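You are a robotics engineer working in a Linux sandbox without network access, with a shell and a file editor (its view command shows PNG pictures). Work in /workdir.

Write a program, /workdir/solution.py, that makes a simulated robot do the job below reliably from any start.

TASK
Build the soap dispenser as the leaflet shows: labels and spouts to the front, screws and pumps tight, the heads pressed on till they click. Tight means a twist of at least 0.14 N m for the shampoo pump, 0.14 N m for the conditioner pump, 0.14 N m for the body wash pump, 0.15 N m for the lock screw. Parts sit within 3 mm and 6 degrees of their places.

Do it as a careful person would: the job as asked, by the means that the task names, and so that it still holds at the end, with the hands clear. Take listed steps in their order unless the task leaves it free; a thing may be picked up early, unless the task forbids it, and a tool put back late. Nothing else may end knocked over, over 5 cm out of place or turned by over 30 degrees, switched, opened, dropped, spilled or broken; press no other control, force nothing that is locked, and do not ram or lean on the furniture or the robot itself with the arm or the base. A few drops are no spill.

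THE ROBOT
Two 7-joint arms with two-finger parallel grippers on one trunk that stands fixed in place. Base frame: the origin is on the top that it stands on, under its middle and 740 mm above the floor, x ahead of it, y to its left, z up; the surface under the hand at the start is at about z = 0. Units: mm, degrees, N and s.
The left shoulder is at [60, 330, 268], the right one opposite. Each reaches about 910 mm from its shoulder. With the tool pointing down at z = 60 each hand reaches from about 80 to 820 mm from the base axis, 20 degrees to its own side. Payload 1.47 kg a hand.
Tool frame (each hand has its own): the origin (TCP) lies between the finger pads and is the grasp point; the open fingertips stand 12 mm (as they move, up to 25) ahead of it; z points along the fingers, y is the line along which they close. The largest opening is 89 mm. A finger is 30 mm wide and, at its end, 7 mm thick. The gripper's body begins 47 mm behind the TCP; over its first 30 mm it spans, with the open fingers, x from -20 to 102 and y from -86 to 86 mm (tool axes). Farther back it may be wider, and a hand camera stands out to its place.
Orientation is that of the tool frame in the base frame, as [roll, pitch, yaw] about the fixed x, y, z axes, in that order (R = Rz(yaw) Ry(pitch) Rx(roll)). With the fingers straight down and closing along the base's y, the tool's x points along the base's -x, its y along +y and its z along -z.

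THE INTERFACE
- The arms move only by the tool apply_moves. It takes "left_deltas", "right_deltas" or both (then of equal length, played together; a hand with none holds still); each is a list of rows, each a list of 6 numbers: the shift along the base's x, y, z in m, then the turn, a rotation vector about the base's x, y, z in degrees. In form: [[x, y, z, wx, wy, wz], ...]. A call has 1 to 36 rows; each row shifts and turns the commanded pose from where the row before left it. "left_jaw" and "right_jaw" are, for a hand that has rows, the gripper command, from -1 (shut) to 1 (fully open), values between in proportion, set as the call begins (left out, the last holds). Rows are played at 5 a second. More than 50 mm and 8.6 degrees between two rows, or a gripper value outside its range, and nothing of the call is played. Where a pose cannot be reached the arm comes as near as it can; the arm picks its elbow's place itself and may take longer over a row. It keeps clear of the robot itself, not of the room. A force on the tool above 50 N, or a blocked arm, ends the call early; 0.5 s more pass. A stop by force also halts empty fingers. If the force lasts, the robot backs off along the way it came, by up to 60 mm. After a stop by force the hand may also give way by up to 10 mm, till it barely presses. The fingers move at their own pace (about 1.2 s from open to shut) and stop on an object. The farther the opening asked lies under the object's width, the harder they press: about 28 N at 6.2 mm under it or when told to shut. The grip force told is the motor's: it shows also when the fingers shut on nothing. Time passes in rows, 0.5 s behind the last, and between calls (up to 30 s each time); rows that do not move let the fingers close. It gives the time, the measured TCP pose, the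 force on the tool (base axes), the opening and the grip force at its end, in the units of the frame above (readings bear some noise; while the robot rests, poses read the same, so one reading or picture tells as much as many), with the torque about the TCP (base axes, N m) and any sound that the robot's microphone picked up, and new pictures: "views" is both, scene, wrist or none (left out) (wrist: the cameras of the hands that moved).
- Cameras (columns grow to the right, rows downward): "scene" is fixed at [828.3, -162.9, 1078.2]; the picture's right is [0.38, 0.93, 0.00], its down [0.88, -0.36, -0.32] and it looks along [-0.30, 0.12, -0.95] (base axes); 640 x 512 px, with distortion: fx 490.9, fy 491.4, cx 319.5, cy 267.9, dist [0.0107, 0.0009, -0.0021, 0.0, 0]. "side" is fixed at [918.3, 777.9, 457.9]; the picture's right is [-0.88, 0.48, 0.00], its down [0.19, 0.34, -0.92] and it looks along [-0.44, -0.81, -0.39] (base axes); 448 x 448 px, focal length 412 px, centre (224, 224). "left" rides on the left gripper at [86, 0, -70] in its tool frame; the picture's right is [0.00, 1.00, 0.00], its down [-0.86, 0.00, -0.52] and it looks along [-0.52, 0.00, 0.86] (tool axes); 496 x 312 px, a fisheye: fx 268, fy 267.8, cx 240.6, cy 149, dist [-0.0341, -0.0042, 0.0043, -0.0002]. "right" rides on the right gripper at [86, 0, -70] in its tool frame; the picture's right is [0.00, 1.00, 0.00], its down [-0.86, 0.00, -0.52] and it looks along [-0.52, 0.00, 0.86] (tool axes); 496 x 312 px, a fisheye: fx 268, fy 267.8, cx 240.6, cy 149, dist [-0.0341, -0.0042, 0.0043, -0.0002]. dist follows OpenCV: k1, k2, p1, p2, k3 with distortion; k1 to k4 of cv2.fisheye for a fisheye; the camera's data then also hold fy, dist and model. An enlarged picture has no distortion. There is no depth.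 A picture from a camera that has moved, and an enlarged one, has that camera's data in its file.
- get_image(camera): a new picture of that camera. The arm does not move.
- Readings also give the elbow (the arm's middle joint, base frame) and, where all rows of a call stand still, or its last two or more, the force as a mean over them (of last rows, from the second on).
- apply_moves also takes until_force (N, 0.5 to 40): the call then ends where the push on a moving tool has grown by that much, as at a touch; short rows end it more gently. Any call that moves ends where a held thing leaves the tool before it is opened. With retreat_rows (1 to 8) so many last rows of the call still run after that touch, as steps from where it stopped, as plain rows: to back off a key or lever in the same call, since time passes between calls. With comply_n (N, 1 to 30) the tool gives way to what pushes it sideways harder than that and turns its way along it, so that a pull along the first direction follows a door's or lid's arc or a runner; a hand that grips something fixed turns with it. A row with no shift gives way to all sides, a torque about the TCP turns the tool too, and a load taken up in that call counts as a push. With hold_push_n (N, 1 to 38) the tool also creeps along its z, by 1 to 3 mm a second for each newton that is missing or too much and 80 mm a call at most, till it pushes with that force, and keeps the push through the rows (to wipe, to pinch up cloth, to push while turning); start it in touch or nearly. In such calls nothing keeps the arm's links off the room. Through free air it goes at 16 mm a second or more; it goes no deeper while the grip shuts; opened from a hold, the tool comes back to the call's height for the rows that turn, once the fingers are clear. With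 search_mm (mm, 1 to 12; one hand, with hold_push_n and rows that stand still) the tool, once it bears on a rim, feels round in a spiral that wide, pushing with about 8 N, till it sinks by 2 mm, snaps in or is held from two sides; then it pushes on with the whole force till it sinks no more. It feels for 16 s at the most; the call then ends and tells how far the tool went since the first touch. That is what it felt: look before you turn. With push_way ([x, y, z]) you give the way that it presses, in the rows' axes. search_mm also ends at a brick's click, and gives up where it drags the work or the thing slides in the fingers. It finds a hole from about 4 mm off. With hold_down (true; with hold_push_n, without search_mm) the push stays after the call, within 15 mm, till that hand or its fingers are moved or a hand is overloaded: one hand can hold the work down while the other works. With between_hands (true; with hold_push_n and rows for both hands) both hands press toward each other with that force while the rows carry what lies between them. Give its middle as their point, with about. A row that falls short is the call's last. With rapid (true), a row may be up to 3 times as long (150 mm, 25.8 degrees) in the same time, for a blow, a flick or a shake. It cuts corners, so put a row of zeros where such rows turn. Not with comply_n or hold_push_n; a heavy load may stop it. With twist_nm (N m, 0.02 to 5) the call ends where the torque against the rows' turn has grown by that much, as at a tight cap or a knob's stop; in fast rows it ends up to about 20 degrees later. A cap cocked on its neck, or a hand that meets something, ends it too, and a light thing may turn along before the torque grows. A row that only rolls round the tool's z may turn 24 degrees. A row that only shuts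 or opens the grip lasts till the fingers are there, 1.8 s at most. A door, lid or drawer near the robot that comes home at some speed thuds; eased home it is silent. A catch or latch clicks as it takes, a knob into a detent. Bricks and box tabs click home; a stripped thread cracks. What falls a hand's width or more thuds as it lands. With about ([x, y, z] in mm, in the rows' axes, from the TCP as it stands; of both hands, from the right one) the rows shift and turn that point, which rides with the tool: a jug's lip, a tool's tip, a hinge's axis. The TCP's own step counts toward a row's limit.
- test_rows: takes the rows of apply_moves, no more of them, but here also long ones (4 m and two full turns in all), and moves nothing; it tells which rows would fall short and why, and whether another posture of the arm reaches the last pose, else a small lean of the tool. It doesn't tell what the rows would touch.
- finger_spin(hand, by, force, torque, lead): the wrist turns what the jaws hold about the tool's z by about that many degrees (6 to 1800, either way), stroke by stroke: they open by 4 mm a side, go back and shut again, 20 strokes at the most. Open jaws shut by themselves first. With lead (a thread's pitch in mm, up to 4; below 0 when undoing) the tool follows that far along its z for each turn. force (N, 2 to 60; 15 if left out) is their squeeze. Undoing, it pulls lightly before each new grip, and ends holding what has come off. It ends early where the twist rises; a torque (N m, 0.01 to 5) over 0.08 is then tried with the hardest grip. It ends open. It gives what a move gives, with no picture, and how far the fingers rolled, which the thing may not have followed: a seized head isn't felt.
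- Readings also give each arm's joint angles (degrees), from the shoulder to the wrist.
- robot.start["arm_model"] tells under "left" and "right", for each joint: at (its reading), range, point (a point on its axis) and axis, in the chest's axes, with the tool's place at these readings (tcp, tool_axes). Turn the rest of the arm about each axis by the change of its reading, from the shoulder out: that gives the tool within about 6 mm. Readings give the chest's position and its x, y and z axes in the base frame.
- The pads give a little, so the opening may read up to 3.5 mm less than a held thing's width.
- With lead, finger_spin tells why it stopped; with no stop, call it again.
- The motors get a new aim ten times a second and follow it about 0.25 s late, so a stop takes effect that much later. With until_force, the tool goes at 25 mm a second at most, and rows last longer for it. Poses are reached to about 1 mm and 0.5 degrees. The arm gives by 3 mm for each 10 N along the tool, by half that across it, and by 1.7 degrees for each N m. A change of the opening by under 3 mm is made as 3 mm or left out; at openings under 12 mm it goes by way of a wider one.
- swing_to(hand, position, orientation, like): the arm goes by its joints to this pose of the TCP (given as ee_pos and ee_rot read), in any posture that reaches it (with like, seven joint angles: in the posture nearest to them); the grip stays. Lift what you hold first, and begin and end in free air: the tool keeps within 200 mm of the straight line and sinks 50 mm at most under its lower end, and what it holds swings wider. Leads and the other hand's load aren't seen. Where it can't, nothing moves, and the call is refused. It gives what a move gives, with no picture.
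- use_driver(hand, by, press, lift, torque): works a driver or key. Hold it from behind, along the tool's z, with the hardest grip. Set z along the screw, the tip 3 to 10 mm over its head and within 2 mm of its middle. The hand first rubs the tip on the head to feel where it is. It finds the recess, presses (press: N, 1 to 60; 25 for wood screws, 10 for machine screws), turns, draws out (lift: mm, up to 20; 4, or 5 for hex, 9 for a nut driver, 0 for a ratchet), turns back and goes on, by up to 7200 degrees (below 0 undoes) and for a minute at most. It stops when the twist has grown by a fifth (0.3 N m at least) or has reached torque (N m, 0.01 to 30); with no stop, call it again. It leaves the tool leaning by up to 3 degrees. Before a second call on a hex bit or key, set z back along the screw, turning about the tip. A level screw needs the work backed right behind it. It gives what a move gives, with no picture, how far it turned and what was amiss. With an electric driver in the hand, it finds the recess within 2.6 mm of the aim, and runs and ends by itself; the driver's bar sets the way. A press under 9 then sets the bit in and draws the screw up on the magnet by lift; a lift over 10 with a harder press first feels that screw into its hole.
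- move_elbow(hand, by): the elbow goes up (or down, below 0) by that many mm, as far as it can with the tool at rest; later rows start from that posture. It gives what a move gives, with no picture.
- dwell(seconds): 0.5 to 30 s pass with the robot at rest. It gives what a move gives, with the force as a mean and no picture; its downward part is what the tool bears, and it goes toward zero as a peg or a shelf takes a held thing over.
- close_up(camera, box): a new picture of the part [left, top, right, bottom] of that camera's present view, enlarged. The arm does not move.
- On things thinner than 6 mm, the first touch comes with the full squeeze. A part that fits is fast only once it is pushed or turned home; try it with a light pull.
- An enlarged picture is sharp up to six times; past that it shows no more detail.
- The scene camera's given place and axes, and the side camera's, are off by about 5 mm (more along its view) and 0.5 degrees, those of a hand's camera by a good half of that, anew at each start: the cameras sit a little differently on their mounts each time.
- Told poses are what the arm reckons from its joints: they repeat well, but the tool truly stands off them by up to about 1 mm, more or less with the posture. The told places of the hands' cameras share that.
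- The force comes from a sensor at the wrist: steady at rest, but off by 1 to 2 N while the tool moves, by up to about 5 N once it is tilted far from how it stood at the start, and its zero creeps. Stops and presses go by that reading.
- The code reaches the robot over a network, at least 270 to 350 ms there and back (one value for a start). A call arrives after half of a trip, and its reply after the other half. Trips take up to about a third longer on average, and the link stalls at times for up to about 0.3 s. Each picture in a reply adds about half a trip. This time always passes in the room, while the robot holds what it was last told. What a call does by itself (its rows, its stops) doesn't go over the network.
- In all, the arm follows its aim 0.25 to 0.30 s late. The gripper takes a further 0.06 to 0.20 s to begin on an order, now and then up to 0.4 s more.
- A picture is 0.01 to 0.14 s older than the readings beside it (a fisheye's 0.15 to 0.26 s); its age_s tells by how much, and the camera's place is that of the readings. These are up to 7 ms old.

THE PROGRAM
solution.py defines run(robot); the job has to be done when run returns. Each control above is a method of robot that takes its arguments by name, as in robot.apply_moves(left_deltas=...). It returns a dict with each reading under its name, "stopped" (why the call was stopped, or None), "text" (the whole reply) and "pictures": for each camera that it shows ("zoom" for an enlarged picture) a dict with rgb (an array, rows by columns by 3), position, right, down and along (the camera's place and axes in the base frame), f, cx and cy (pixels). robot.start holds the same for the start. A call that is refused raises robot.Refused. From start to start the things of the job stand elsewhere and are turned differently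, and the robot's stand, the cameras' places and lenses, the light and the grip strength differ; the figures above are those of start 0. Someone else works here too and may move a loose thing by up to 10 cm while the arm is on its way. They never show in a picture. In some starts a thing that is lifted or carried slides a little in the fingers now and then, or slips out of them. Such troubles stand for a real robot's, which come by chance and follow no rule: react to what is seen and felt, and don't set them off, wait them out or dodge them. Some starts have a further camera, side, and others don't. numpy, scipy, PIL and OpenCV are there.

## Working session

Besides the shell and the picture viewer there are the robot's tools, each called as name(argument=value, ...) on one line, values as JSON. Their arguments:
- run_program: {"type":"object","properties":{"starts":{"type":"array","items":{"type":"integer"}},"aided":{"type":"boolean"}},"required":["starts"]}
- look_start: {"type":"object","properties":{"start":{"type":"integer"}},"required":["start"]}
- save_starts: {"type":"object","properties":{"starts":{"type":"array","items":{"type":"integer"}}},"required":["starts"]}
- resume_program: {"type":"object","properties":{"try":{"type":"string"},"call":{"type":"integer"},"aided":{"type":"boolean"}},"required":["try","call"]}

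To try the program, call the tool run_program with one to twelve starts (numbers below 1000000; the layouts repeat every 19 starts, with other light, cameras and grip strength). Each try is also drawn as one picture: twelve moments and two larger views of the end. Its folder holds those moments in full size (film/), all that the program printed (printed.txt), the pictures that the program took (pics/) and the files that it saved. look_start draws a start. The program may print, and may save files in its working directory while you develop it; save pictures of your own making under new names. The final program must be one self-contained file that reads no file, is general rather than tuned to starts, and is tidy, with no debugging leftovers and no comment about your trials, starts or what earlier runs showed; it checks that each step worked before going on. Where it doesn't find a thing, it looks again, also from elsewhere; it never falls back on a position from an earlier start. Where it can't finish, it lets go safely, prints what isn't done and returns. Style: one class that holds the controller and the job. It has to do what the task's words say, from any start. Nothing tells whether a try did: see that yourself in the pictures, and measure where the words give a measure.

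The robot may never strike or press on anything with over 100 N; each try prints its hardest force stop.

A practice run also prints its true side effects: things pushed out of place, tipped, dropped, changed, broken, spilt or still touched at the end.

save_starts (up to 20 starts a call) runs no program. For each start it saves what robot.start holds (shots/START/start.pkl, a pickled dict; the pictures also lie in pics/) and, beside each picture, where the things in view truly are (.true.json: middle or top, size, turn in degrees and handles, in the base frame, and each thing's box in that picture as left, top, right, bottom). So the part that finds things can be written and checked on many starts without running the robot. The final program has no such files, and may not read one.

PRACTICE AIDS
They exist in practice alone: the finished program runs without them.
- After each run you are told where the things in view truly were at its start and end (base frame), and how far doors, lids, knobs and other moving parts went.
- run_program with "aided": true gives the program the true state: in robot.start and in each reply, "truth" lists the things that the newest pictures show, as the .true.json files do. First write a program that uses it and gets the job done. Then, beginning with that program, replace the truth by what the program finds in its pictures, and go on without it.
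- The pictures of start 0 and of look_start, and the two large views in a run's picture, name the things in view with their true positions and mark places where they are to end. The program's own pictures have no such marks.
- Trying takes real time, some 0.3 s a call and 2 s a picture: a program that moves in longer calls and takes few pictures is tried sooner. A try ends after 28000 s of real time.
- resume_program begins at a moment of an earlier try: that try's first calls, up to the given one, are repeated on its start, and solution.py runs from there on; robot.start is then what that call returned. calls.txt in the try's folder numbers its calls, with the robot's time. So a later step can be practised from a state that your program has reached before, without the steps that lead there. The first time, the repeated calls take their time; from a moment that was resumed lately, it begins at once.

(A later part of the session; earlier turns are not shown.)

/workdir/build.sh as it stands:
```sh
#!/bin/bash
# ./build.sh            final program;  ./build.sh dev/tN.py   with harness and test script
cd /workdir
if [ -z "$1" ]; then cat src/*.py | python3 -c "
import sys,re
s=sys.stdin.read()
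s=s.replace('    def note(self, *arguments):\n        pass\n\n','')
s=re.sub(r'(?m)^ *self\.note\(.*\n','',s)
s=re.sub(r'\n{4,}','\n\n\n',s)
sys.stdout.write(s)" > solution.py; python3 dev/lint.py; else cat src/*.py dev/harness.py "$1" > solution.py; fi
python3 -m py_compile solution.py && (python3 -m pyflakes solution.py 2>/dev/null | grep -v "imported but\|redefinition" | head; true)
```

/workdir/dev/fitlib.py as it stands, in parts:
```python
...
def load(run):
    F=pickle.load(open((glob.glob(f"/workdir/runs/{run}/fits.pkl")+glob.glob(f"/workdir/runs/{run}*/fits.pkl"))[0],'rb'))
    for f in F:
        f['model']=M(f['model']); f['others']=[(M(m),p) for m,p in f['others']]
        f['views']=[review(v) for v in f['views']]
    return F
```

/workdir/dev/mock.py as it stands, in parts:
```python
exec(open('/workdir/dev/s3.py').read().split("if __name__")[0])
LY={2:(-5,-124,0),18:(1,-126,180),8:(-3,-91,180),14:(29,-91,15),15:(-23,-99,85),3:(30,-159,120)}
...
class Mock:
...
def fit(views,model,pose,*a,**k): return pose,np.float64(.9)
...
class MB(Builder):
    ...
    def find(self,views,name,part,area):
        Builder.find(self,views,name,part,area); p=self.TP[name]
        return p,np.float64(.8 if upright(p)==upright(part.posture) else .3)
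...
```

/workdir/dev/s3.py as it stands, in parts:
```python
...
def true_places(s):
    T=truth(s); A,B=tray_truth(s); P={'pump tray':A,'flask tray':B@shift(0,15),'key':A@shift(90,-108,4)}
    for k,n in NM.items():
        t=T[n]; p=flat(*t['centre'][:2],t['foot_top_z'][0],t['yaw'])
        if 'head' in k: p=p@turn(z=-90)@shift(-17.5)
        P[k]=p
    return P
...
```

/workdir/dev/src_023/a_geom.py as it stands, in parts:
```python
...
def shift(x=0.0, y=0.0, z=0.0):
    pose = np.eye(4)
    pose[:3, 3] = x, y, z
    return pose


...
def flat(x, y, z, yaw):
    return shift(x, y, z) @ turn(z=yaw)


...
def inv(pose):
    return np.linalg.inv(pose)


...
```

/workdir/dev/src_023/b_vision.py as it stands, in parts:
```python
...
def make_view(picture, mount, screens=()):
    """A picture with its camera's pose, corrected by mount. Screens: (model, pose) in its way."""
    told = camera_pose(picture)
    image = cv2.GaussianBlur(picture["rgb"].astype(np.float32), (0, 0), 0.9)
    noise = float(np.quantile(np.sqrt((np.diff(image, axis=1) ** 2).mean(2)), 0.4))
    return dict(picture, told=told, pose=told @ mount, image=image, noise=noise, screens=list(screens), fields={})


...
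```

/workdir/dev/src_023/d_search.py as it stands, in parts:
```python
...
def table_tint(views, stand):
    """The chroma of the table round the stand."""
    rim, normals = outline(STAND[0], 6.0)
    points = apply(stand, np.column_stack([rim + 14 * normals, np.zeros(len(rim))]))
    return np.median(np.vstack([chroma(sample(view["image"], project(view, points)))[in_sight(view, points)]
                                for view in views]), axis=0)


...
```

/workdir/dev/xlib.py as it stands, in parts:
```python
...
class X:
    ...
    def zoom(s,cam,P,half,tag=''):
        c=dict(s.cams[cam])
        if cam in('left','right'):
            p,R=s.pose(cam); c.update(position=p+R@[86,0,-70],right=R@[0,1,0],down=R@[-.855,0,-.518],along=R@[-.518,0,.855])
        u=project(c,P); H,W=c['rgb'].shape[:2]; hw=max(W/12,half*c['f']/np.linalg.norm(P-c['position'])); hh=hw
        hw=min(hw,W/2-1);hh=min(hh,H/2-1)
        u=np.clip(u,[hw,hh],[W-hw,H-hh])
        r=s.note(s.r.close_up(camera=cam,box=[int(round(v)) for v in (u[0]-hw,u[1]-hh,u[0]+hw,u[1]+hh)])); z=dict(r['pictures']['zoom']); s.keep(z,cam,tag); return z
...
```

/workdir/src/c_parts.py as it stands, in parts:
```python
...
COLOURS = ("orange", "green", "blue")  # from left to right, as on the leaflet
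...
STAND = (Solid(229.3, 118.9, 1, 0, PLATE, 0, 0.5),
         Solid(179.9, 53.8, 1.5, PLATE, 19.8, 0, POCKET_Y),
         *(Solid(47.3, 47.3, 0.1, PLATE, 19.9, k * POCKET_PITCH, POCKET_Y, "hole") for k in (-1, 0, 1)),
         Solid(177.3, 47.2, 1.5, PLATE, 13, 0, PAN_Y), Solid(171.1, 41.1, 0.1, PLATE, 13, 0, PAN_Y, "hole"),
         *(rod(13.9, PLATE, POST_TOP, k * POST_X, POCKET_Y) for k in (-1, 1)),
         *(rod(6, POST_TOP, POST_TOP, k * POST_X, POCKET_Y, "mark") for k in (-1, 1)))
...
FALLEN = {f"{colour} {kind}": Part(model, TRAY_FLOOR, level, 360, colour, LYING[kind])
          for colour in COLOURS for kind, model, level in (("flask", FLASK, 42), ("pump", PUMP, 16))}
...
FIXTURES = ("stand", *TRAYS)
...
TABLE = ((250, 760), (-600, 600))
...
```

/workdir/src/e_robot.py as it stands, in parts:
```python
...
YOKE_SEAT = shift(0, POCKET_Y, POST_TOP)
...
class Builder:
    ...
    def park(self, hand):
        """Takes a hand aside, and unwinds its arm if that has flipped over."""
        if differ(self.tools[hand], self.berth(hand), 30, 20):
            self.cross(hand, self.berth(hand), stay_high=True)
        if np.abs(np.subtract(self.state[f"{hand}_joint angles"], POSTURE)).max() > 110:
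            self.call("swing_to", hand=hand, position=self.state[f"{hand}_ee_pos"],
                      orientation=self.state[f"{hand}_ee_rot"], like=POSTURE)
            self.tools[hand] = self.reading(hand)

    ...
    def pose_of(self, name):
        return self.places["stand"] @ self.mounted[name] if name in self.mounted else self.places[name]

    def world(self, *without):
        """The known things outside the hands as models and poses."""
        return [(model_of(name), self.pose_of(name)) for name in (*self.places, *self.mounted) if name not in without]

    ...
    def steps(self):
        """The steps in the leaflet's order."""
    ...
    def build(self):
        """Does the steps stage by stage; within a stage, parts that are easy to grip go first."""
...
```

```bash
cd /workdir; cat > dev/my.py <<'E'
exec(open('/workdir/dev/mock.py').read().split("if __name__=='__main__':")[0])
class M(MB):
    def only(self,*words):
        all_=list(Builder.steps(self)); self.steps=lambda:[s for s in all_ if any(w in s.what for w in words)]; self.build(); del self.steps
for s in map(int,sys.argv[1:]):
    r=Mock(s); B=b=M(r); r.b=b; b.plans=[]; b.TP=true_places(s); b.TS=[]; b.places.update(b.TP)
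    for k,c in enumerate(COLOURS): del b.places[c+' flask']; b.mounted[c+' flask']=shift((k-1)*62,20,10)
    b.only('yoke'); print(s,b.plans,r.low,round(r.t),flush=True)
    if s==1:
        b.places['yoke']=b.pose_of('yoke')@flat(1,1,0,180); del b.mounted['yoke']; b.only('yoke'); print('seated again',b.plans,b.mounted['yoke'].round())
E
cat > dev/ys.py <<'E'
exec(open('/workdir/dev/s3.py').read().split("if __name__")[0])
import json
s=int(sys.argv[1]); TP=true_places(s%19)
fs=[f for f in sorted(glob.glob(f'/workdir/runs/024_start{s}/pics/*zoom.png'))]
ds=[json.load(open(f[:-4]+'.json')) for f in fs]
sc=[(f,d) for f,d in zip(fs,ds) if d['position'][2]>900]
class R: start=pickle.load(open(f'/workdir/shots/{s%19}/start.pkl','rb'))
for label,three in (('seated',sc[-3:]),):
    b=Builder(R); b.places={k:TP[k] for k in FIXTURES}; b.places['stand']=TP['stand']
    for k,c in enumerate(COLOURS): b.mounted[c+' flask']=shift((k-1)*62,20,10)
    V=[]
    for f,d in three:
        d=dict(d); d['rgb']=cv2.imread(f)[...,::-1]; V.append(make_view(d,np.eye(4),[]))
    b.tint=table_tint(V,TP['stand'])
    p,q=fit(V,STAND,TP['stand'],(14,14,9,0,0,2),b.world('stand'),step=2.0); corr=TP['stand']@inv(p); print('stand',q,(p-TP['stand'])[:3,3].round(1))
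    for v in V: v['pose']=corr@v['pose']
    b.note=lambda w,n,fits:print(w,sorted([(round(float(x),2),p[:3,3].round().tolist()) for p,x in fits])[::-1][:4])
    t=time.time(); b.find(V,'yoke',FALLEN['yoke'],TABLE); print(label,(TP['stand']@YOKE_SEAT)[:3,3].round(),round(time.time()-t))
E
(timeout 100 python3 dev/my.py 1 3 4 11 12 13 17 18 2>&1 | tail -30 | cut -c1-200) & (timeout 100 python3 dev/ys.py 237 2>&1 | tail; timeout 50 python3 dev/ys.py 228 2>&1 | tail) ; wait
```

```text
stand 0.6193373176592287 [  4.1   5.5 -10.5]
find [(0.69, [549.0, 11.0, 115.0]), (0.57, [554.0, 13.0, 136.0]), (0.51, [553.0, 14.0, 136.0]), (0.47, [609.0, -15.0, 136.0])]
seated [552.  14. 115.] 7
The dispenser is built.
1 ['yo:r0/0.3+0.2'] (np.float64(-10.0), 'the yoke', 14) 55
The dispenser is built.
seated again ['yo:r0/0.3+0.2'] [[  1.   0.   0.   0.]
 [  0.   1.   0.  20.]
 [  0.   0.   1. 115.]
 [  0.   0.   0.   1.]]
The dispenser is built.
3 ['yo:r0/0.3+0.0'] (np.float64(-10.0), 'the yoke', 14) 54
The dispenser is built.
4 ['yo:r0/0.3+0.0'] (np.float64(-10.0), 'the yoke', 14) 54
The dispenser is built.
11 ['yo:r0/0.3+0.3'] (np.float64(-10.0), 'the yoke', 15) 55
The dispenser is built.
12 ['yo:r0/0.4+0.1'] (np.float64(-10.0), 'the yoke', 15) 56
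The dispenser is built.
13 ['yo:r0/0.3+0.2'] (np.float64(-10.0), 'the yoke', 15) 56
The dispenser is built.
17 ['yo:r0/0.2+0.0'] (np.float64(-10.0), 'the yoke', 14) 54
The dispenser is built.
18 ['yo:r0/0.2+0.0'] (np.float64(-10.0), 'the yoke', 15) 60
stand 0.7467533873988415 [ 3.3 -9.2 -4. ]
find [(0.64, [477.0, 6.0, 115.0]), (0.62, [344.0, 121.0, 136.0]), (0.55, [529.0, 15.0, 136.0]), (0.55, [521.0, 52.0, 136.0])]
seated [476.   6. 115.] 5
```

```bash
cd /workdir; ./build.sh; awk 'length>120{print FILENAME": "FNR": "length}' solution.py; (timeout 120 python3 dev/mock.py 1 2>&1 | cut -c1-400) & (timeout 120 python3 dev/mt14.py 18 2>&1 | cut -c1-300 | tail -12); wait; grep -n -i -E "note\(|truth|open\(|pickle|start [0-9]|trial|debug" solution.py | head; wc -l solution.py; cp solution.py dev/final_025.py; rm -rf dev/src_025; cp -r src dev/src_025
```

```text
unused global run
unused methods {'__init__', 'build'} attrs {'wasted', 'mounts', 'tint', 'tools', 'load', 'mounted', 'clicked', 'state', 'lenses', 'robot', 'places'}
== 18
The dispenser is built.
The dispenser is built.
['yo:r0/0.2+0.0'] (np.float64(-10.0), 'the yoke', 15) 62
1 t1355 calls451 pics119 j7 154 ng the parts far609 low -10.0 yoke  
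2070 solution.py
```

run_program(starts=[247,248,249,250,251,252,258,259,260,261,264,265])

```text
start 247: the program ran to its end; ended at 1828 s after 622 calls; force stops 0; side effects: none; picture: runs/025_start247/film.png
truly, at the start (base frame, mm): dispenser stand middle [496.0, 10.0, 58.0], turned 102.0 degrees; shampoo flask middle [408.0, -251.0, 67.0], turned 83.0 degrees; body wash flask middle [397.0, -335.0, 67.0], turned 83.0 degrees; conditioner flask middle [386.0, -419.0, 67.0], turned 83.0 degrees; drip grid middle [553.0, 265.0, 16.0], turned 93.0 degrees; bottle yoke middle [491.0, -347.0, 17.0], turned 83.0 degrees; drip pan middle [566.0, -357.0, 11.0], turned 83.0 degrees; shampoo pump middle [392.0, 298.0, 81.0], turned 93.0 degrees; body wash pump middle [395.0, 242.0, 81.0], turned 93.0 degrees; conditioner pump middle [390.0, 354.0, 81.0], turned 93.0 degrees; shampoo pump head middle [474.0, 366.0, 13.0], turned -175.0 degrees; conditioner pump head middle [488.0, 217.0, 13.0], turned 93.0 degrees; lock screw middle [603.0, 349.0, 16.0], turned 93.0 degrees; body wash pump head middle [486.0, 277.0, 13.0], turned 93.0 degrees; lock screw middle [605.0, 305.0, 16.0], turned 93.0 degrees; soap dispenser leaflet middle [203.0, 31.0, 133.0], turned 92.0 degrees
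truly, at the end (base frame, mm): dispenser stand middle [496.0, 10.0, 58.0], turned 102.0 degrees; shampoo flask middle [490.0, -56.0, 73.0], turned 102.0 degrees; body wash flask middle [464.0, 66.0, 73.0], turned 102.0 degrees; conditioner flask middle [477.0, 5.0, 73.0], turned 102.0 degrees; drip grid middle [528.0, 15.0, 26.0], turned 102.0 degrees; bottle yoke middle [478.0, 5.0, 118.0], turned 102.0 degrees; drip pan middle [529.0, 16.0, 17.0], turned 102.0 degrees; shampoo pump middle [490.0, -56.0, 88.0], turned 46.0 degrees; body wash pump middle [464.0, 66.0, 88.0], turned 46.0 degrees; conditioner pump middle [477.0, 5.0, 88.0], turned 48.0 degrees; shampoo pump head middle [507.0, -52.0, 157.0], turned 102.0 degrees; conditioner pump head middle [494.0, 9.0, 157.0], turned 103.0 degrees; lock screw middle [499.0, -96.0, 115.0], turned 19.0 degrees; body wash pump head middle [481.0, 70.0, 157.0], turned 103.0 degrees; lock screw middle [455.0, 107.0, 115.0], turned 84.0 degrees; guest towel middle [256.0, 535.0, 24.0], its own corners [[373.0, 495.0, 7.0], [357.0, 599.0, 7.0], [149.0, 599.0, 25.0], [131.0, 475.0, 49.0]], 26% lying open
the green pump: the controller broke the call off; the robot may have moved
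The dispenser is built.

start 248: the program ran to its end; ended at 1899 s after 642 calls; force stops 0; side effects: none; picture: runs/025_start248/film.png
truly, at the start (base frame, mm): dispenser stand middle [492.0, 5.0, 58.0], turned 111.0 degrees; shampoo flask middle [398.0, -224.0, 67.0], turned 89.0 degrees; body wash flask middle [398.0, -309.0, 67.0], turned 89.0 degrees; conditioner flask middle [397.0, -394.0, 67.0], turned 89.0 degrees; drip grid middle [551.0, 257.0, 16.0], turned 88.0 degrees; bottle yoke middle [493.0, -310.0, 17.0], turned 89.0 degrees; drip pan middle [568.0, -311.0, 11.0], turned 89.0 degrees; shampoo pump middle [394.0, 303.0, 81.0], turned 88.0 degrees; body wash pump middle [392.0, 247.0, 81.0], turned 88.0 degrees; conditioner pump middle [396.0, 359.0, 81.0], turned 88.0 degrees; shampoo pump head middle [488.0, 334.0, 13.0], turned 88.0 degrees; conditioner pump head middle [483.0, 214.0, 13.0], turned 88.0 degrees; lock screw middle [608.0, 337.0, 16.0], turned 88.0 degrees; body wash pump head middle [485.0, 274.0, 13.0], turned 88.0 degrees; lock screw middle [607.0, 293.0, 16.0], turned 88.0 degrees; soap dispenser leaflet middle [205.0, -39.0, 133.0], turned 86.0 degrees
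truly, at the end (base frame, mm): dispenser stand middle [492.0, 5.0, 58.0], turned 112.0 degrees; shampoo flask middle [496.0, -61.0, 73.0], turned 111.0 degrees; body wash flask middle [450.0, 55.0, 73.0], turned 112.0 degrees; conditioner flask middle [473.0, -3.0, 73.0], turned 112.0 degrees; drip grid middle [523.0, 16.0, 26.0], turned 111.0 degrees; bottle yoke middle [473.0, -2.0, 118.0], turned 112.0 degrees; drip pan middle [523.0, 17.0, 17.0], turned 111.0 degrees; shampoo pump middle [496.0, -61.0, 88.0], turned 49.0 degrees; body wash pump middle [450.0, 55.0, 88.0], turned 51.0 degrees; conditioner pump middle [473.0, -3.0, 88.0], turned 50.0 degrees; shampoo pump head middle [512.0, -54.0, 157.0], turned 112.0 degrees; conditioner pump head middle [489.0, 4.0, 157.0], turned 112.0 degrees; lock screw middle [511.0, -99.0, 115.0], turned -115.0 degrees; body wash pump head middle [467.0, 62.0, 157.0], turned 112.0 degrees; lock screw middle [435.0, 94.0, 115.0], turned 61.0 degrees; guest towel middle [256.0, 535.0, 24.0], its own corners [[373.0, 495.0, 7.0], [357.0, 599.0, 7.0], [149.0, 599.0, 25.0], [131.0, 475.0, 49.0]], 26% lying open
the orange pump: the controller broke the call off; the robot may have moved
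the green pump: the controller broke the call off; the robot may have moved
the blue pump: the controller broke the call off; the robot may have moved
The dispenser is built.

start 249: the program ran to its end; ended at 2204 s after 710 calls; force stops 0; side effects: none; picture: runs/025_start249/film.png
truly, at the start (base frame, mm): dispenser stand middle [488.0, -3.0, 58.0], turned 22.0 degrees; shampoo flask middle [399.0, -240.0, 67.0], turned 92.0 degrees; body wash flask middle [403.0, -325.0, 67.0], turned 92.0 degrees; conditioner flask middle [407.0, -410.0, 67.0], turned 92.0 degrees; drip grid middle [537.0, 270.0, 16.0], turned 91.0 degrees; bottle yoke middle [498.0, -321.0, 17.0], turned 92.0 degrees; drip pan middle [573.0, -318.0, 11.0], turned 92.0 degrees; shampoo pump middle [378.0, 306.0, 81.0], turned 91.0 degrees; body wash pump middle [379.0, 250.0, 81.0], turned 91.0 degrees; conditioner pump middle [376.0, 362.0, 81.0], turned 91.0 degrees; shampoo pump head middle [469.0, 343.0, 13.0], turned 91.0 degrees; conditioner pump head middle [472.0, 223.0, 13.0], turned 91.0 degrees; lock screw middle [590.0, 353.0, 16.0], turned 91.0 degrees; body wash pump head middle [471.0, 283.0, 13.0], turned 91.0 degrees; lock screw middle [607.0, 307.0, 8.0], turned -35.0 degrees; bottle tray middle [483.0, -322.0, 7.0], turned 92.0 degrees
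truly, at the end (base frame, mm): dispenser stand middle [488.0, -3.0, 58.0], turned 22.0 degrees; shampoo flask middle [422.0, -7.0, 73.0], turned 21.0 degrees; body wash flask middle [538.0, 38.0, 73.0], turned 22.0 degrees; conditioner flask middle [480.0, 15.0, 73.0], turned 22.0 degrees; drip grid middle [502.0, -35.0, 26.0], turned -158.0 degrees; bottle yoke middle [480.0, 15.0, 118.0], turned -158.0 degrees; drip pan middle [501.0, -34.0, 17.0], turned -158.0 degrees; shampoo pump middle [422.0, -7.0, 88.0], turned 52.0 degrees; body wash pump middle [538.0, 38.0, 88.0], turned 54.0 degrees; conditioner pump middle [480.0, 15.0, 88.0], turned 54.0 degrees; shampoo pump head middle [429.0, -24.0, 157.0], turned 21.0 degrees; conditioner pump head middle [487.0, -2.0, 157.0], turned 21.0 degrees; lock screw middle [577.0, 54.0, 115.0], turned -88.0 degrees; body wash pump head middle [544.0, 21.0, 157.0], turned 21.0 degrees; lock screw middle [384.0, -23.0, 115.0], turned -73.0 degrees; guest towel middle [256.0, 535.0, 24.0], its own corners [[373.0, 495.0, 7.0], [357.0, 599.0, 7.0], [149.0, 599.0, 25.0], [131.0, 475.0, 49.0]], 26% lying open
the orange pump: the controller broke the call off; the robot may have moved
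the blue pump: the controller broke the call off; the robot may have moved
The dispenser is built.

start 250: the program ran to its end; ended at 2042 s after 681 calls; force stops 0; side effects: none; picture: runs/025_start250/film.png
truly, at the start (base frame, mm): dispenser stand middle [449.0, 70.0, 58.0], turned 9.0 degrees; shampoo flask middle [387.0, -220.0, 67.0], turned 90.0 degrees; body wash flask middle [387.0, -305.0, 67.0], turned 90.0 degrees; conditioner flask middle [387.0, -390.0, 67.0], turned 90.0 degrees; drip grid middle [537.0, 269.0, 16.0], turned 89.0 degrees; bottle yoke middle [482.0, -305.0, 17.0], turned 90.0 degrees; drip pan middle [557.0, -305.0, 11.0], turned 90.0 degrees; shampoo pump middle [379.0, 311.0, 81.0], turned 89.0 degrees; body wash pump middle [378.0, 255.0, 81.0], turned 89.0 degrees; conditioner pump middle [380.0, 367.0, 81.0], turned 89.0 degrees; shampoo pump head middle [472.0, 345.0, 13.0], turned 89.0 degrees; conditioner pump head middle [470.0, 225.0, 13.0], turned 89.0 degrees; lock screw middle [592.0, 350.0, 16.0], turned 89.0 degrees; body wash pump head middle [471.0, 285.0, 13.0], turned 89.0 degrees; lock screw middle [643.0, 336.0, 4.0], turned 127.0 degrees; soap dispenser leaflet middle [210.0, 0.0, 133.0], turned 90.0 degrees
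truly, at the end (base frame, mm): dispenser stand middle [449.0, 70.0, 58.0], turned 9.0 degrees; shampoo flask middle [384.0, 80.0, 73.0], turned 9.0 degrees; body wash flask middle [507.0, 100.0, 73.0], turned 9.0 degrees; conditioner flask middle [446.0, 90.0, 73.0], turned 10.0 degrees; drip grid middle [453.0, 37.0, 26.0], turned 9.0 degrees; bottle yoke middle [446.0, 90.0, 118.0], turned 9.0 degrees; drip pan middle [453.0, 37.0, 17.0], turned 9.0 degrees; shampoo pump middle [384.0, 80.0, 88.0], turned 38.0 degrees; body wash pump middle [507.0, 100.0, 88.0], turned 67.0 degrees; conditioner pump middle [446.0, 90.0, 88.0], turned 71.0 degrees; shampoo pump head middle [387.0, 63.0, 157.0], turned 10.0 degrees; conditioner pump head middle [449.0, 73.0, 157.0], turned 9.0 degrees; lock screw middle [549.0, 106.0, 115.0], turned -14.0 degrees; body wash pump head middle [509.0, 83.0, 157.0], turned 8.0 degrees; lock screw middle [343.0, 74.0, 115.0], turned 81.0 degrees; guest towel middle [256.0, 535.0, 24.0], its own corners [[373.0, 495.0, 7.0], [357.0, 599.0, 7.0], [149.0, 599.0, 25.0], [131.0, 475.0, 49.0]], 26% lying open
the orange pump: the controller broke the call off; the robot may have moved
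The dispenser is built.

start 251: the program ran to its end; ended at 1862 s after 644 calls; force stops 0; side effects: none; picture: runs/025_start251/film.png
truly, at the start (base frame, mm): dispenser stand middle [460.0, 23.0, 58.0], turned 22.0 degrees; shampoo flask middle [386.0, -178.0, 67.0], turned 94.0 degrees; body wash flask middle [392.0, -263.0, 67.0], turned 94.0 degrees; conditioner flask middle [398.0, -348.0, 67.0], turned 94.0 degrees; drip grid middle [533.0, 318.0, 16.0], turned 88.0 degrees; bottle yoke middle [486.0, -256.0, 17.0], turned 94.0 degrees; drip pan middle [561.0, -251.0, 11.0], turned 94.0 degrees; shampoo pump middle [375.0, 363.0, 81.0], turned 88.0 degrees; body wash pump middle [373.0, 307.0, 81.0], turned 88.0 degrees; conditioner pump middle [377.0, 419.0, 81.0], turned 88.0 degrees; shampoo pump head middle [469.0, 395.0, 13.0], turned 88.0 degrees; conditioner pump head middle [465.0, 275.0, 13.0], turned 88.0 degrees; lock screw middle [589.0, 398.0, 16.0], turned 88.0 degrees; body wash pump head middle [467.0, 335.0, 13.0], turned 88.0 degrees; lock screw middle [588.0, 354.0, 16.0], turned 88.0 degrees; pump tray middle [480.0, 359.0, 58.0], turned 88.0 degrees
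truly, at the end (base frame, mm): dispenser stand middle [460.0, 23.0, 58.0], turned 22.0 degrees; shampoo flask middle [395.0, 19.0, 73.0], turned 22.0 degrees; body wash flask middle [510.0, 65.0, 73.0], turned 21.0 degrees; conditioner flask middle [453.0, 42.0, 73.0], turned 22.0 degrees; drip grid middle [471.0, -8.0, 26.0], turned 21.0 degrees; bottle yoke middle [453.0, 43.0, 118.0], turned 22.0 degrees; drip pan middle [472.0, -8.0, 17.0], turned 21.0 degrees; shampoo pump middle [395.0, 19.0, 88.0], turned 50.0 degrees; body wash pump middle [510.0, 65.0, 88.0], turned 50.0 degrees; conditioner pump middle [453.0, 42.0, 88.0], turned 22.0 degrees; shampoo pump head middle [401.0, 3.0, 157.0], turned 22.0 degrees; conditioner pump head middle [460.0, 26.0, 156.0], turned 24.0 degrees; lock screw middle [549.0, 80.0, 115.0], turned -92.0 degrees; body wash pump head middle [517.0, 49.0, 157.0], turned 23.0 degrees; lock screw middle [356.0, 4.0, 115.0], turned -1.0 degrees; guest towel middle [256.0, 585.0, 24.0], its own corners [[373.0, 545.0, 7.0], [357.0, 649.0, 7.0], [149.0, 649.0, 25.0], [131.0, 525.0, 49.0]], 26% lying open
the green pump: the controller broke the call off; the robot may have moved
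The dispenser is built.

start 252: the program ran to its end; ended at 720 s after 152 calls; force stops 0; side effects: none; picture: runs/025_start252/film.png
truly, at the start (base frame, mm): dispenser stand middle [478.0, -14.0, 58.0], turned -83.0 degrees; shampoo flask middle [405.0, -233.0, 67.0], turned 83.0 degrees; body wash flask middle [394.0, -318.0, 67.0], turned 83.0 degrees; conditioner flask middle [383.0, -402.0, 67.0], turned 83.0 degrees; drip grid middle [542.0, 254.0, 16.0], turned 86.0 degrees; bottle yoke middle [489.0, -330.0, 17.0], turned 83.0 degrees; drip pan middle [563.0, -340.0, 11.0], turned 83.0 degrees; shampoo pump middle [387.0, 306.0, 81.0], turned 86.0 degrees; body wash pump middle [382.0, 250.0, 81.0], turned 86.0 degrees; conditioner pump middle [391.0, 362.0, 81.0], turned 86.0 degrees; shampoo pump head middle [482.0, 334.0, 13.0], turned 86.0 degrees; conditioner pump head middle [472.0, 214.0, 13.0], turned 86.0 degrees; lock screw middle [602.0, 331.0, 16.0], turned 86.0 degrees; body wash pump head middle [477.0, 274.0, 13.0], turned 86.0 degrees; lock screw middle [599.0, 287.0, 16.0], turned 86.0 degrees; soap dispenser leaflet middle [203.0, -17.0, 133.0], turned 91.0 degrees
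truly, at the end (base frame, mm): dispenser stand middle [478.0, -14.0, 58.0], turned -83.0 degrees; shampoo flask middle [405.0, -233.0, 67.0], turned 83.0 degrees; body wash flask middle [394.0, -318.0, 67.0], turned 83.0 degrees; conditioner flask middle [383.0, -402.0, 67.0], turned 83.0 degrees; drip grid middle [542.0, 254.0, 16.0], turned 86.0 degrees; bottle yoke middle [489.0, -330.0, 17.0], turned 83.0 degrees; drip pan middle [563.0, -340.0, 11.0], turned 83.0 degrees; shampoo pump middle [387.0, 306.0, 81.0], turned 86.0 degrees; body wash pump middle [382.0, 250.0, 81.0], turned 86.0 degrees; conditioner pump middle [391.0, 362.0, 81.0], turned 86.0 degrees; shampoo pump head middle [482.0, 334.0, 13.0], turned 86.0 degrees; conditioner pump head middle [472.0, 214.0, 13.0], turned 86.0 degrees; lock screw middle [602.0, 331.0, 16.0], turned 86.0 degrees; body wash pump head middle [477.0, 274.0, 13.0], turned 86.0 degrees; lock screw middle [599.0, 287.0, 16.0], turned 86.0 degrees; guest towel middle [256.0, 535.0, 24.0], its own corners [[373.0, 495.0, 7.0], [357.0, 599.0, 7.0], [149.0, 599.0, 25.0], [131.0, 475.0, 49.0]], 26% lying open
the drip pan: there is no way to grip the pan
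the drip pan: there is no way to grip the pan
the drip pan: there is no way to grip the pan
the drip pan: there is no way to grip the pan
the drip pan: there is no way to grip the pan
the drip pan: there is no way to grip the pan
the drip pan: there is no way to grip the pan
the drip pan: there is no way to grip the pan
the drip pan: there is no way to grip the pan
Not done: the drip pan, the drip grid, the orange flask, the green flask, the blue flask, the yoke, the first screw, the second screw, running down the first screw, running down the second screw, tightening the screws, putting back the key, the orange pump, the green pump, the blue pump, the orange head, the green head, the blue head

start 258: the program ran to its end; ended at 1847 s after 647 calls; force stops 0; side effects: none; picture: runs/025_start258/film.png
truly, at the start (base frame, mm): dispenser stand middle [539.0, 96.0, 58.0], turned -17.0 degrees; shampoo flask middle [445.0, -180.0, 67.0], turned 90.0 degrees; body wash flask middle [445.0, -265.0, 67.0], turned 90.0 degrees; conditioner flask middle [445.0, -350.0, 67.0], turned 90.0 degrees; drip grid middle [587.0, 320.0, 16.0], turned 92.0 degrees; bottle yoke middle [540.0, -265.0, 17.0], turned 90.0 degrees; drip pan middle [615.0, -265.0, 11.0], turned 90.0 degrees; shampoo pump middle [427.0, 355.0, 81.0], turned 92.0 degrees; body wash pump middle [429.0, 299.0, 81.0], turned 92.0 degrees; conditioner pump middle [425.0, 411.0, 81.0], turned 92.0 degrees; shampoo pump head middle [518.0, 393.0, 13.0], turned 92.0 degrees; conditioner pump head middle [522.0, 273.0, 13.0], turned 92.0 degrees; lock screw middle [639.0, 404.0, 16.0], turned 92.0 degrees; body wash pump head middle [520.0, 333.0, 13.0], turned 92.0 degrees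; lock screw middle [655.0, 348.0, 16.0], turned -95.0 degrees; soap dispenser leaflet middle [262.0, 128.0, 133.0], turned 93.0 degrees
truly, at the end (base frame, mm): dispenser stand middle [539.0, 96.0, 58.0], turned -17.0 degrees; shampoo flask middle [486.0, 133.0, 73.0], turned -17.0 degrees; body wash flask middle [604.0, 97.0, 73.0], turned -17.0 degrees; conditioner flask middle [545.0, 115.0, 73.0], turned -17.0 degrees; drip grid middle [530.0, 63.0, 26.0], turned 163.0 degrees; bottle yoke middle [546.0, 115.0, 118.0], turned -16.0 degrees; drip pan middle [530.0, 64.0, 17.0], turned -17.0 degrees; shampoo pump middle [486.0, 133.0, 88.0], turned 75.0 degrees; body wash pump middle [604.0, 97.0, 88.0], turned 78.0 degrees; conditioner pump middle [545.0, 115.0, 88.0], turned 85.0 degrees; shampoo pump head middle [481.0, 117.0, 157.0], turned -16.0 degrees; conditioner pump head middle [540.0, 98.0, 157.0], turned -16.0 degrees; lock screw middle [644.0, 86.0, 115.0], turned -32.0 degrees; body wash pump head middle [599.0, 80.0, 157.0], turned -17.0 degrees; lock screw middle [445.0, 145.0, 115.0], turned -127.0 degrees; guest towel middle [306.0, 585.0, 24.0], its own corners [[423.0, 545.0, 7.0], [407.0, 649.0, 7.0], [199.0, 649.0, 25.0], [181.0, 525.0, 49.0]], 26% lying open
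the blue pump: the controller broke the call off; the robot may have moved
The dispenser is built.

start 259: the program ran to its end; ended at 1856 s after 620 calls; force stops 0; side effects: none; picture: runs/025_start259/film.png
truly, at the start (base frame, mm): dispenser stand middle [528.0, 6.0, 58.0], turned -34.0 degrees; shampoo flask middle [446.0, -232.0, 67.0], turned 92.0 degrees; body wash flask middle [449.0, -317.0, 67.0], turned 92.0 degrees; conditioner flask middle [453.0, -402.0, 67.0], turned 92.0 degrees; drip grid middle [587.0, 257.0, 16.0], turned 89.0 degrees; bottle yoke middle [544.0, -313.0, 17.0], turned 92.0 degrees; drip pan middle [619.0, -310.0, 11.0], turned 92.0 degrees; shampoo pump middle [429.0, 301.0, 81.0], turned 89.0 degrees; body wash pump middle [428.0, 245.0, 81.0], turned 89.0 degrees; conditioner pump middle [430.0, 357.0, 81.0], turned 89.0 degrees; shampoo pump head middle [522.0, 334.0, 13.0], turned 89.0 degrees; conditioner pump head middle [519.0, 214.0, 13.0], turned 89.0 degrees; lock screw middle [657.0, 332.0, 16.0], turned -177.0 degrees; body wash pump head middle [521.0, 274.0, 13.0], turned 89.0 degrees; lock screw middle [642.0, 294.0, 16.0], turned 89.0 degrees; soap dispenser leaflet middle [259.0, 23.0, 133.0], turned 94.0 degrees
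truly, at the end (base frame, mm): dispenser stand middle [528.0, 7.0, 58.0], turned -34.0 degrees; shampoo flask middle [487.0, 57.0, 73.0], turned -34.0 degrees; body wash flask middle [590.0, -10.0, 73.0], turned -34.0 degrees; conditioner flask middle [539.0, 23.0, 73.0], turned -33.0 degrees; drip grid middle [511.0, -21.0, 26.0], turned 146.0 degrees; bottle yoke middle [538.0, 24.0, 118.0], turned 146.0 degrees; drip pan middle [510.0, -22.0, 17.0], turned 146.0 degrees; shampoo pump middle [487.0, 57.0, 88.0], turned 55.0 degrees; body wash pump middle [590.0, -10.0, 88.0], turned 59.0 degrees; conditioner pump middle [539.0, 23.0, 88.0], turned 56.0 degrees; shampoo pump head middle [477.0, 43.0, 157.0], turned -34.0 degrees; conditioner pump head middle [530.0, 8.0, 157.0], turned -30.0 degrees; lock screw middle [625.0, -34.0, 115.0], turned 35.0 degrees; body wash pump head middle [581.0, -25.0, 157.0], turned -33.0 degrees; lock screw middle [452.0, 81.0, 115.0], turned 66.0 degrees; guest towel middle [306.0, 535.0, 24.0], its own corners [[423.0, 495.0, 7.0], [407.0, 599.0, 7.0], [199.0, 599.0, 25.0], [181.0, 475.0, 49.0]], 26% lying open
the green pump: the controller broke the call off; the robot may have moved
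the blue pump: the controller broke the call off; the robot may have moved
The dispenser is built.

start 260: the program ran to its end; ended at 1874 s after 639 calls; force stops 0; side effects: none; picture: runs/025_start260/film.png
truly, at the start (base frame, mm): dispenser stand middle [551.0, 50.0, 58.0], turned -37.0 degrees; shampoo flask middle [443.0, -185.0, 67.0], turned 95.0 degrees; body wash flask middle [451.0, -270.0, 67.0], turned 95.0 degrees; conditioner flask middle [459.0, -355.0, 67.0], turned 95.0 degrees; drip grid middle [579.0, 325.0, 16.0], turned 90.0 degrees; bottle yoke middle [545.0, -261.0, 17.0], turned 95.0 degrees; drip pan middle [620.0, -254.0, 11.0], turned 95.0 degrees; shampoo pump middle [420.0, 365.0, 81.0], turned 90.0 degrees; body wash pump middle [420.0, 309.0, 81.0], turned 90.0 degrees; conditioner pump middle [420.0, 421.0, 81.0], turned 90.0 degrees; shampoo pump head middle [513.0, 400.0, 13.0], turned 90.0 degrees; conditioner pump head middle [525.0, 261.0, 13.0], turned 26.0 degrees; lock screw middle [633.0, 407.0, 16.0], turned 90.0 degrees; body wash pump head middle [513.0, 340.0, 13.0], turned 90.0 degrees; lock screw middle [633.0, 363.0, 16.0], turned 90.0 degrees; soap dispenser leaflet middle [264.0, 69.0, 133.0], turned 91.0 degrees
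truly, at the end (base frame, mm): dispenser stand middle [551.0, 50.0, 58.0], turned -37.0 degrees; shampoo flask middle [513.0, 103.0, 73.0], turned -36.0 degrees; body wash flask middle [612.0, 29.0, 73.0], turned -36.0 degrees; conditioner flask middle [563.0, 66.0, 73.0], turned -36.0 degrees; drip grid middle [532.0, 23.0, 26.0], turned 143.0 degrees; bottle yoke middle [562.0, 67.0, 118.0], turned -37.0 degrees; drip pan middle [531.0, 23.0, 17.0], turned -37.0 degrees; shampoo pump middle [513.0, 103.0, 88.0], turned 55.0 degrees; body wash pump middle [612.0, 29.0, 88.0], turned 56.0 degrees; conditioner pump middle [563.0, 66.0, 88.0], turned 55.0 degrees; shampoo pump head middle [503.0, 89.0, 157.0], turned -37.0 degrees; conditioner pump head middle [552.0, 53.0, 157.0], turned -37.0 degrees; lock screw middle [646.0, 4.0, 115.0], turned -55.0 degrees; body wash pump head middle [602.0, 15.0, 157.0], turned -37.0 degrees; lock screw middle [479.0, 128.0, 115.0], turned 4.0 degrees; guest towel middle [306.0, 585.0, 24.0], its own corners [[423.0, 545.0, 7.0], [407.0, 649.0, 7.0], [199.0, 649.0, 25.0], [181.0, 525.0, 49.0]], 26% lying open
the green pump: the controller broke the call off; the robot may have moved
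the blue pump: the controller broke the call off; the robot may have moved
The dispenser is built.

start 261: the program ran to its end; ended at 2281 s after 740 calls; force stops 0; side effects: none; picture: runs/025_start261/film.png
truly, at the start (base frame, mm): dispenser stand middle [423.0, -34.0, 58.0], turned 29.0 degrees; shampoo flask middle [354.0, -274.0, 67.0], turned 87.0 degrees; body wash flask middle [349.0, -358.0, 67.0], turned 87.0 degrees; conditioner flask middle [345.0, -443.0, 67.0], turned 87.0 degrees; drip grid middle [479.0, 225.0, 16.0], turned 90.0 degrees; bottle yoke middle [444.0, -363.0, 17.0], turned 87.0 degrees; drip pan middle [519.0, -367.0, 11.0], turned 87.0 degrees; shampoo pump middle [320.0, 265.0, 81.0], turned 90.0 degrees; body wash pump middle [320.0, 209.0, 81.0], turned 90.0 degrees; conditioner pump middle [320.0, 321.0, 81.0], turned 90.0 degrees; shampoo pump head middle [413.0, 300.0, 13.0], turned 90.0 degrees; conditioner pump head middle [413.0, 180.0, 13.0], turned 90.0 degrees; lock screw middle [516.0, 294.0, 8.0], turned -139.0 degrees; body wash pump head middle [413.0, 240.0, 13.0], turned 90.0 degrees; lock screw middle [533.0, 263.0, 16.0], turned 90.0 degrees; soap dispenser leaflet middle [162.0, -19.0, 133.0], turned 91.0 degrees
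truly, at the end (base frame, mm): dispenser stand middle [423.0, -34.0, 58.0], turned 29.0 degrees; shampoo flask middle [359.0, -46.0, 73.0], turned 30.0 degrees; body wash flask middle [468.0, 14.0, 73.0], turned 30.0 degrees; conditioner flask middle [414.0, -16.0, 73.0], turned 30.0 degrees; drip grid middle [440.0, -62.0, 26.0], turned -151.0 degrees; bottle yoke middle [413.0, -15.0, 118.0], turned -151.0 degrees; drip pan middle [440.0, -63.0, 17.0], turned -151.0 degrees; shampoo pump middle [359.0, -46.0, 88.0], turned 30.0 degrees; body wash pump middle [468.0, 14.0, 88.0], turned 90.0 degrees; conditioner pump middle [414.0, -16.0, 88.0], turned 59.0 degrees; shampoo pump head middle [368.0, -61.0, 157.0], turned 28.0 degrees; conditioner pump head middle [423.0, -31.0, 157.0], turned 29.0 degrees; lock screw middle [323.0, -66.0, 115.0], turned -171.0 degrees; body wash pump head middle [476.0, -2.0, 157.0], turned 27.0 degrees; lock screw middle [505.0, 34.0, 115.0], turned 68.0 degrees; guest towel middle [206.0, 485.0, 24.0], its own corners [[323.0, 445.0, 7.0], [307.0, 549.0, 7.0], [99.0, 549.0, 25.0], [81.0, 425.0, 49.0]], 26% lying open
the second screw: the second screw is not where it should be
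the orange pump: the controller broke the call off; the robot may have moved
The dispenser is built.

start 264: the program ran to its end; ended at 1716 s after 524 calls; force stops 0; side effects: none; picture: runs/025_start264/film.png
truly, at the start (base frame, mm): dispenser stand middle [537.0, 77.0, 58.0], turned -111.0 degrees; shampoo flask middle [450.0, -144.0, 67.0], turned 90.0 degrees; body wash flask middle [450.0, -229.0, 67.0], turned 90.0 degrees; conditioner flask middle [449.0, -314.0, 67.0], turned 90.0 degrees; drip grid middle [582.0, 355.0, 16.0], turned 87.0 degrees; bottle yoke middle [545.0, -229.0, 17.0], turned 90.0 degrees; drip pan middle [620.0, -230.0, 11.0], turned 90.0 degrees; shampoo pump middle [426.0, 404.0, 81.0], turned 87.0 degrees; body wash pump middle [422.0, 348.0, 81.0], turned 87.0 degrees; conditioner pump middle [429.0, 460.0, 81.0], turned 87.0 degrees; shampoo pump head middle [533.0, 428.0, 13.0], turned 143.0 degrees; conditioner pump head middle [513.0, 314.0, 13.0], turned 87.0 degrees; lock screw middle [641.0, 434.0, 16.0], turned 87.0 degrees; body wash pump head middle [517.0, 374.0, 13.0], turned 87.0 degrees; lock screw middle [638.0, 390.0, 16.0], turned 87.0 degrees; soap dispenser leaflet middle [263.0, 39.0, 133.0], turned 92.0 degrees
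truly, at the end (base frame, mm): dispenser stand middle [537.0, 77.0, 58.0], turned -111.0 degrees; shampoo flask middle [579.0, 127.0, 73.0], turned -112.0 degrees; body wash flask middle [533.0, 12.0, 73.0], turned -111.0 degrees; conditioner flask middle [556.0, 70.0, 73.0], turned -112.0 degrees; drip grid middle [505.0, 88.0, 26.0], turned -111.0 degrees; bottle yoke middle [556.0, 69.0, 118.0], turned 69.0 degrees; drip pan middle [505.0, 89.0, 17.0], turned -111.0 degrees; shampoo pump middle [425.0, 404.0, 81.0], turned 87.0 degrees; body wash pump middle [422.0, 348.0, 81.0], turned 87.0 degrees; conditioner pump middle [429.0, 460.0, 81.0], turned 87.0 degrees; shampoo pump head middle [533.0, 427.0, 13.0], turned 143.0 degrees; conditioner pump head middle [513.0, 314.0, 13.0], turned 87.0 degrees; lock screw middle [518.0, -28.0, 121.0], turned -48.0 degrees; body wash pump head middle [516.0, 374.0, 13.0], turned 87.0 degrees; lock screw middle [657.0, 428.0, 8.0], turned 172.0 degrees; guest towel middle [306.0, 635.0, 24.0], its own corners [[423.0, 595.0, 7.0], [407.0, 699.0, 7.0], [199.0, 699.0, 25.0], [181.0, 575.0, 49.0]], 26% lying open
the second screw: the fingers did not close on the second screw
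the second screw: the fingers did not close on the second screw
the second screw: the second screw does not go into its place
clearing the hands: the second screw slipped out of the fingers
the second screw: the second screw is not where it should be
the second screw: there is no way to grip the second screw
the second screw: the second screw is not where it should be
Not done: the second screw, running down the first screw, running down the second screw, tightening the screws, putting back the key, the orange pump, the green pump, the blue pump, the orange head, the green head, the blue head

start 265: the program ran to its end; ended at 2091 s after 694 calls; force stops 0; side effects: none; picture: runs/025_start265/film.png
truly, at the start (base frame, mm): dispenser stand middle [558.0, -124.0, 58.0], turned 32.0 degrees; shampoo flask middle [445.0, -330.0, 67.0], turned 90.0 degrees; body wash flask middle [445.0, -415.0, 67.0], turned 90.0 degrees; conditioner flask middle [445.0, -500.0, 67.0], turned 90.0 degrees; drip grid middle [586.0, 171.0, 16.0], turned 93.0 degrees; bottle yoke middle [540.0, -415.0, 17.0], turned 90.0 degrees; drip pan middle [615.0, -415.0, 11.0], turned 90.0 degrees; shampoo pump middle [425.0, 203.0, 81.0], turned 93.0 degrees; body wash pump middle [428.0, 147.0, 81.0], turned 93.0 degrees; conditioner pump middle [423.0, 259.0, 81.0], turned 93.0 degrees; shampoo pump head middle [516.0, 243.0, 13.0], turned 93.0 degrees; conditioner pump head middle [522.0, 123.0, 13.0], turned 93.0 degrees; lock screw middle [636.0, 256.0, 16.0], turned 93.0 degrees; body wash pump head middle [519.0, 183.0, 13.0], turned 93.0 degrees; lock screw middle [656.0, 214.0, 8.0], turned -143.0 degrees; soap dispenser leaflet middle [254.0, -171.0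, 133.0], turned 92.0 degrees
truly, at the end (base frame, mm): dispenser stand middle [558.0, -124.0, 58.0], turned 31.0 degrees; shampoo flask middle [495.0, -139.0, 73.0], turned 31.0 degrees; body wash flask middle [601.0, -74.0, 73.0], turned 32.0 degrees; conditioner flask middle [548.0, -107.0, 73.0], turned 31.0 degrees; drip grid middle [578.0, -153.0, 26.0], turned 32.0 degrees; bottle yoke middle [548.0, -107.0, 118.0], turned -149.0 degrees; drip pan middle [577.0, -152.0, 17.0], turned -148.0 degrees; shampoo pump middle [495.0, -139.0, 88.0], turned 65.0 degrees; body wash pump middle [601.0, -74.0, 88.0], turned 65.0 degrees; conditioner pump middle [548.0, -107.0, 88.0], turned 65.0 degrees; shampoo pump head middle [504.0, -154.0, 157.0], turned 32.0 degrees; conditioner pump head middle [558.0, -122.0, 157.0], turned 32.0 degrees; lock screw middle [637.0, -52.0, 115.0], turned -77.0 degrees; body wash pump head middle [610.0, -89.0, 157.0], turned 31.0 degrees; lock screw middle [459.0, -161.0, 115.0], turned -21.0 degrees; guest towel middle [306.0, 435.0, 24.0], its own corners [[423.0, 395.0, 7.0], [407.0, 499.0, 7.0], [199.0, 499.0, 25.0], [181.0, 375.0, 49.0]], 26% lying open
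the second screw: the fingers did not close on the second screw
the orange pump: the controller broke the call off; the robot may have moved
The dispenser is built.
```

```bash
cd /workdir; for n in 247 251 261; do echo == $n; grep -n -i "finger_spin" runs/025_start$n/calls.txt | cut -c1-260; done; echo; tail -5 runs/025_start264/calls.txt | cut -c1-200; ls runs/025_start252/pics | head -60 | tr '\n' ' '
```

```text
== 247
421:421 1181.4 s finger_spin
431:431 1214.9 s finger_spin
479:479 1440.6 s finger_spin
513:513 1586.6 s finger_spin
523:523 1620.3 s finger_spin
== 251
445:445 1217.2 s finger_spin
455:455 1250.8 s finger_spin
502:502 1473.3 s finger_spin
536:536 1623.3 s finger_spin
546:546 1657.5 s finger_spin
== 261
549:549 1719.5 s finger_spin
582:582 1862.1 s finger_spin
592:592 1895.3 s finger_spin
625:625 2045.8 s finger_spin

520 1699.7 s close_up
521 1708.9 s dwell
522 1710.8 s apply_moves
523 1714.5 s apply_moves
524 1715.8 s dwell
000_left.json 000_left.png 000_right.json 000_right.png 000_scene.json 000_scene.png 000_side.json 000_side.png 006_zoom.json 006_zoom.png 007_zoom.json 007_zoom.png 008_zoom.json 008_zoom.png 012_zoom.json 012_zoom.png 015_zoom.json 015_zoom.png 017_left.json 017_left.png 020_zoom.json 020_zoom.png 026_zoom.json 026_zoom.png 028_zoom.json 028_zoom.png 031_zoom.json 031_zoom.png 033_zoom.json 033_zoom.png 037_zoom.json 037_zoom.png 038_zoom.json 038_zoom.png 040_zoom.json 040_zoom.png 043_zoom.json 043_zoom.png 046_zoom.json 046_zoom.png 053_zoom.json 053_zoom.png 054_zoom.json 054_zoom.png 055_zoom.json 055_zoom.png 056_zoom.json 056_zoom.png 058_zoom.json 058_zoom.png 059_zoom.json 059_zoom.png 063_zoom.json 063_zoom.png 065_zoom.json 065_zoom.png 070_zoom.json 070_zoom.png 071_zoom.json 071_zoom.png 
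```

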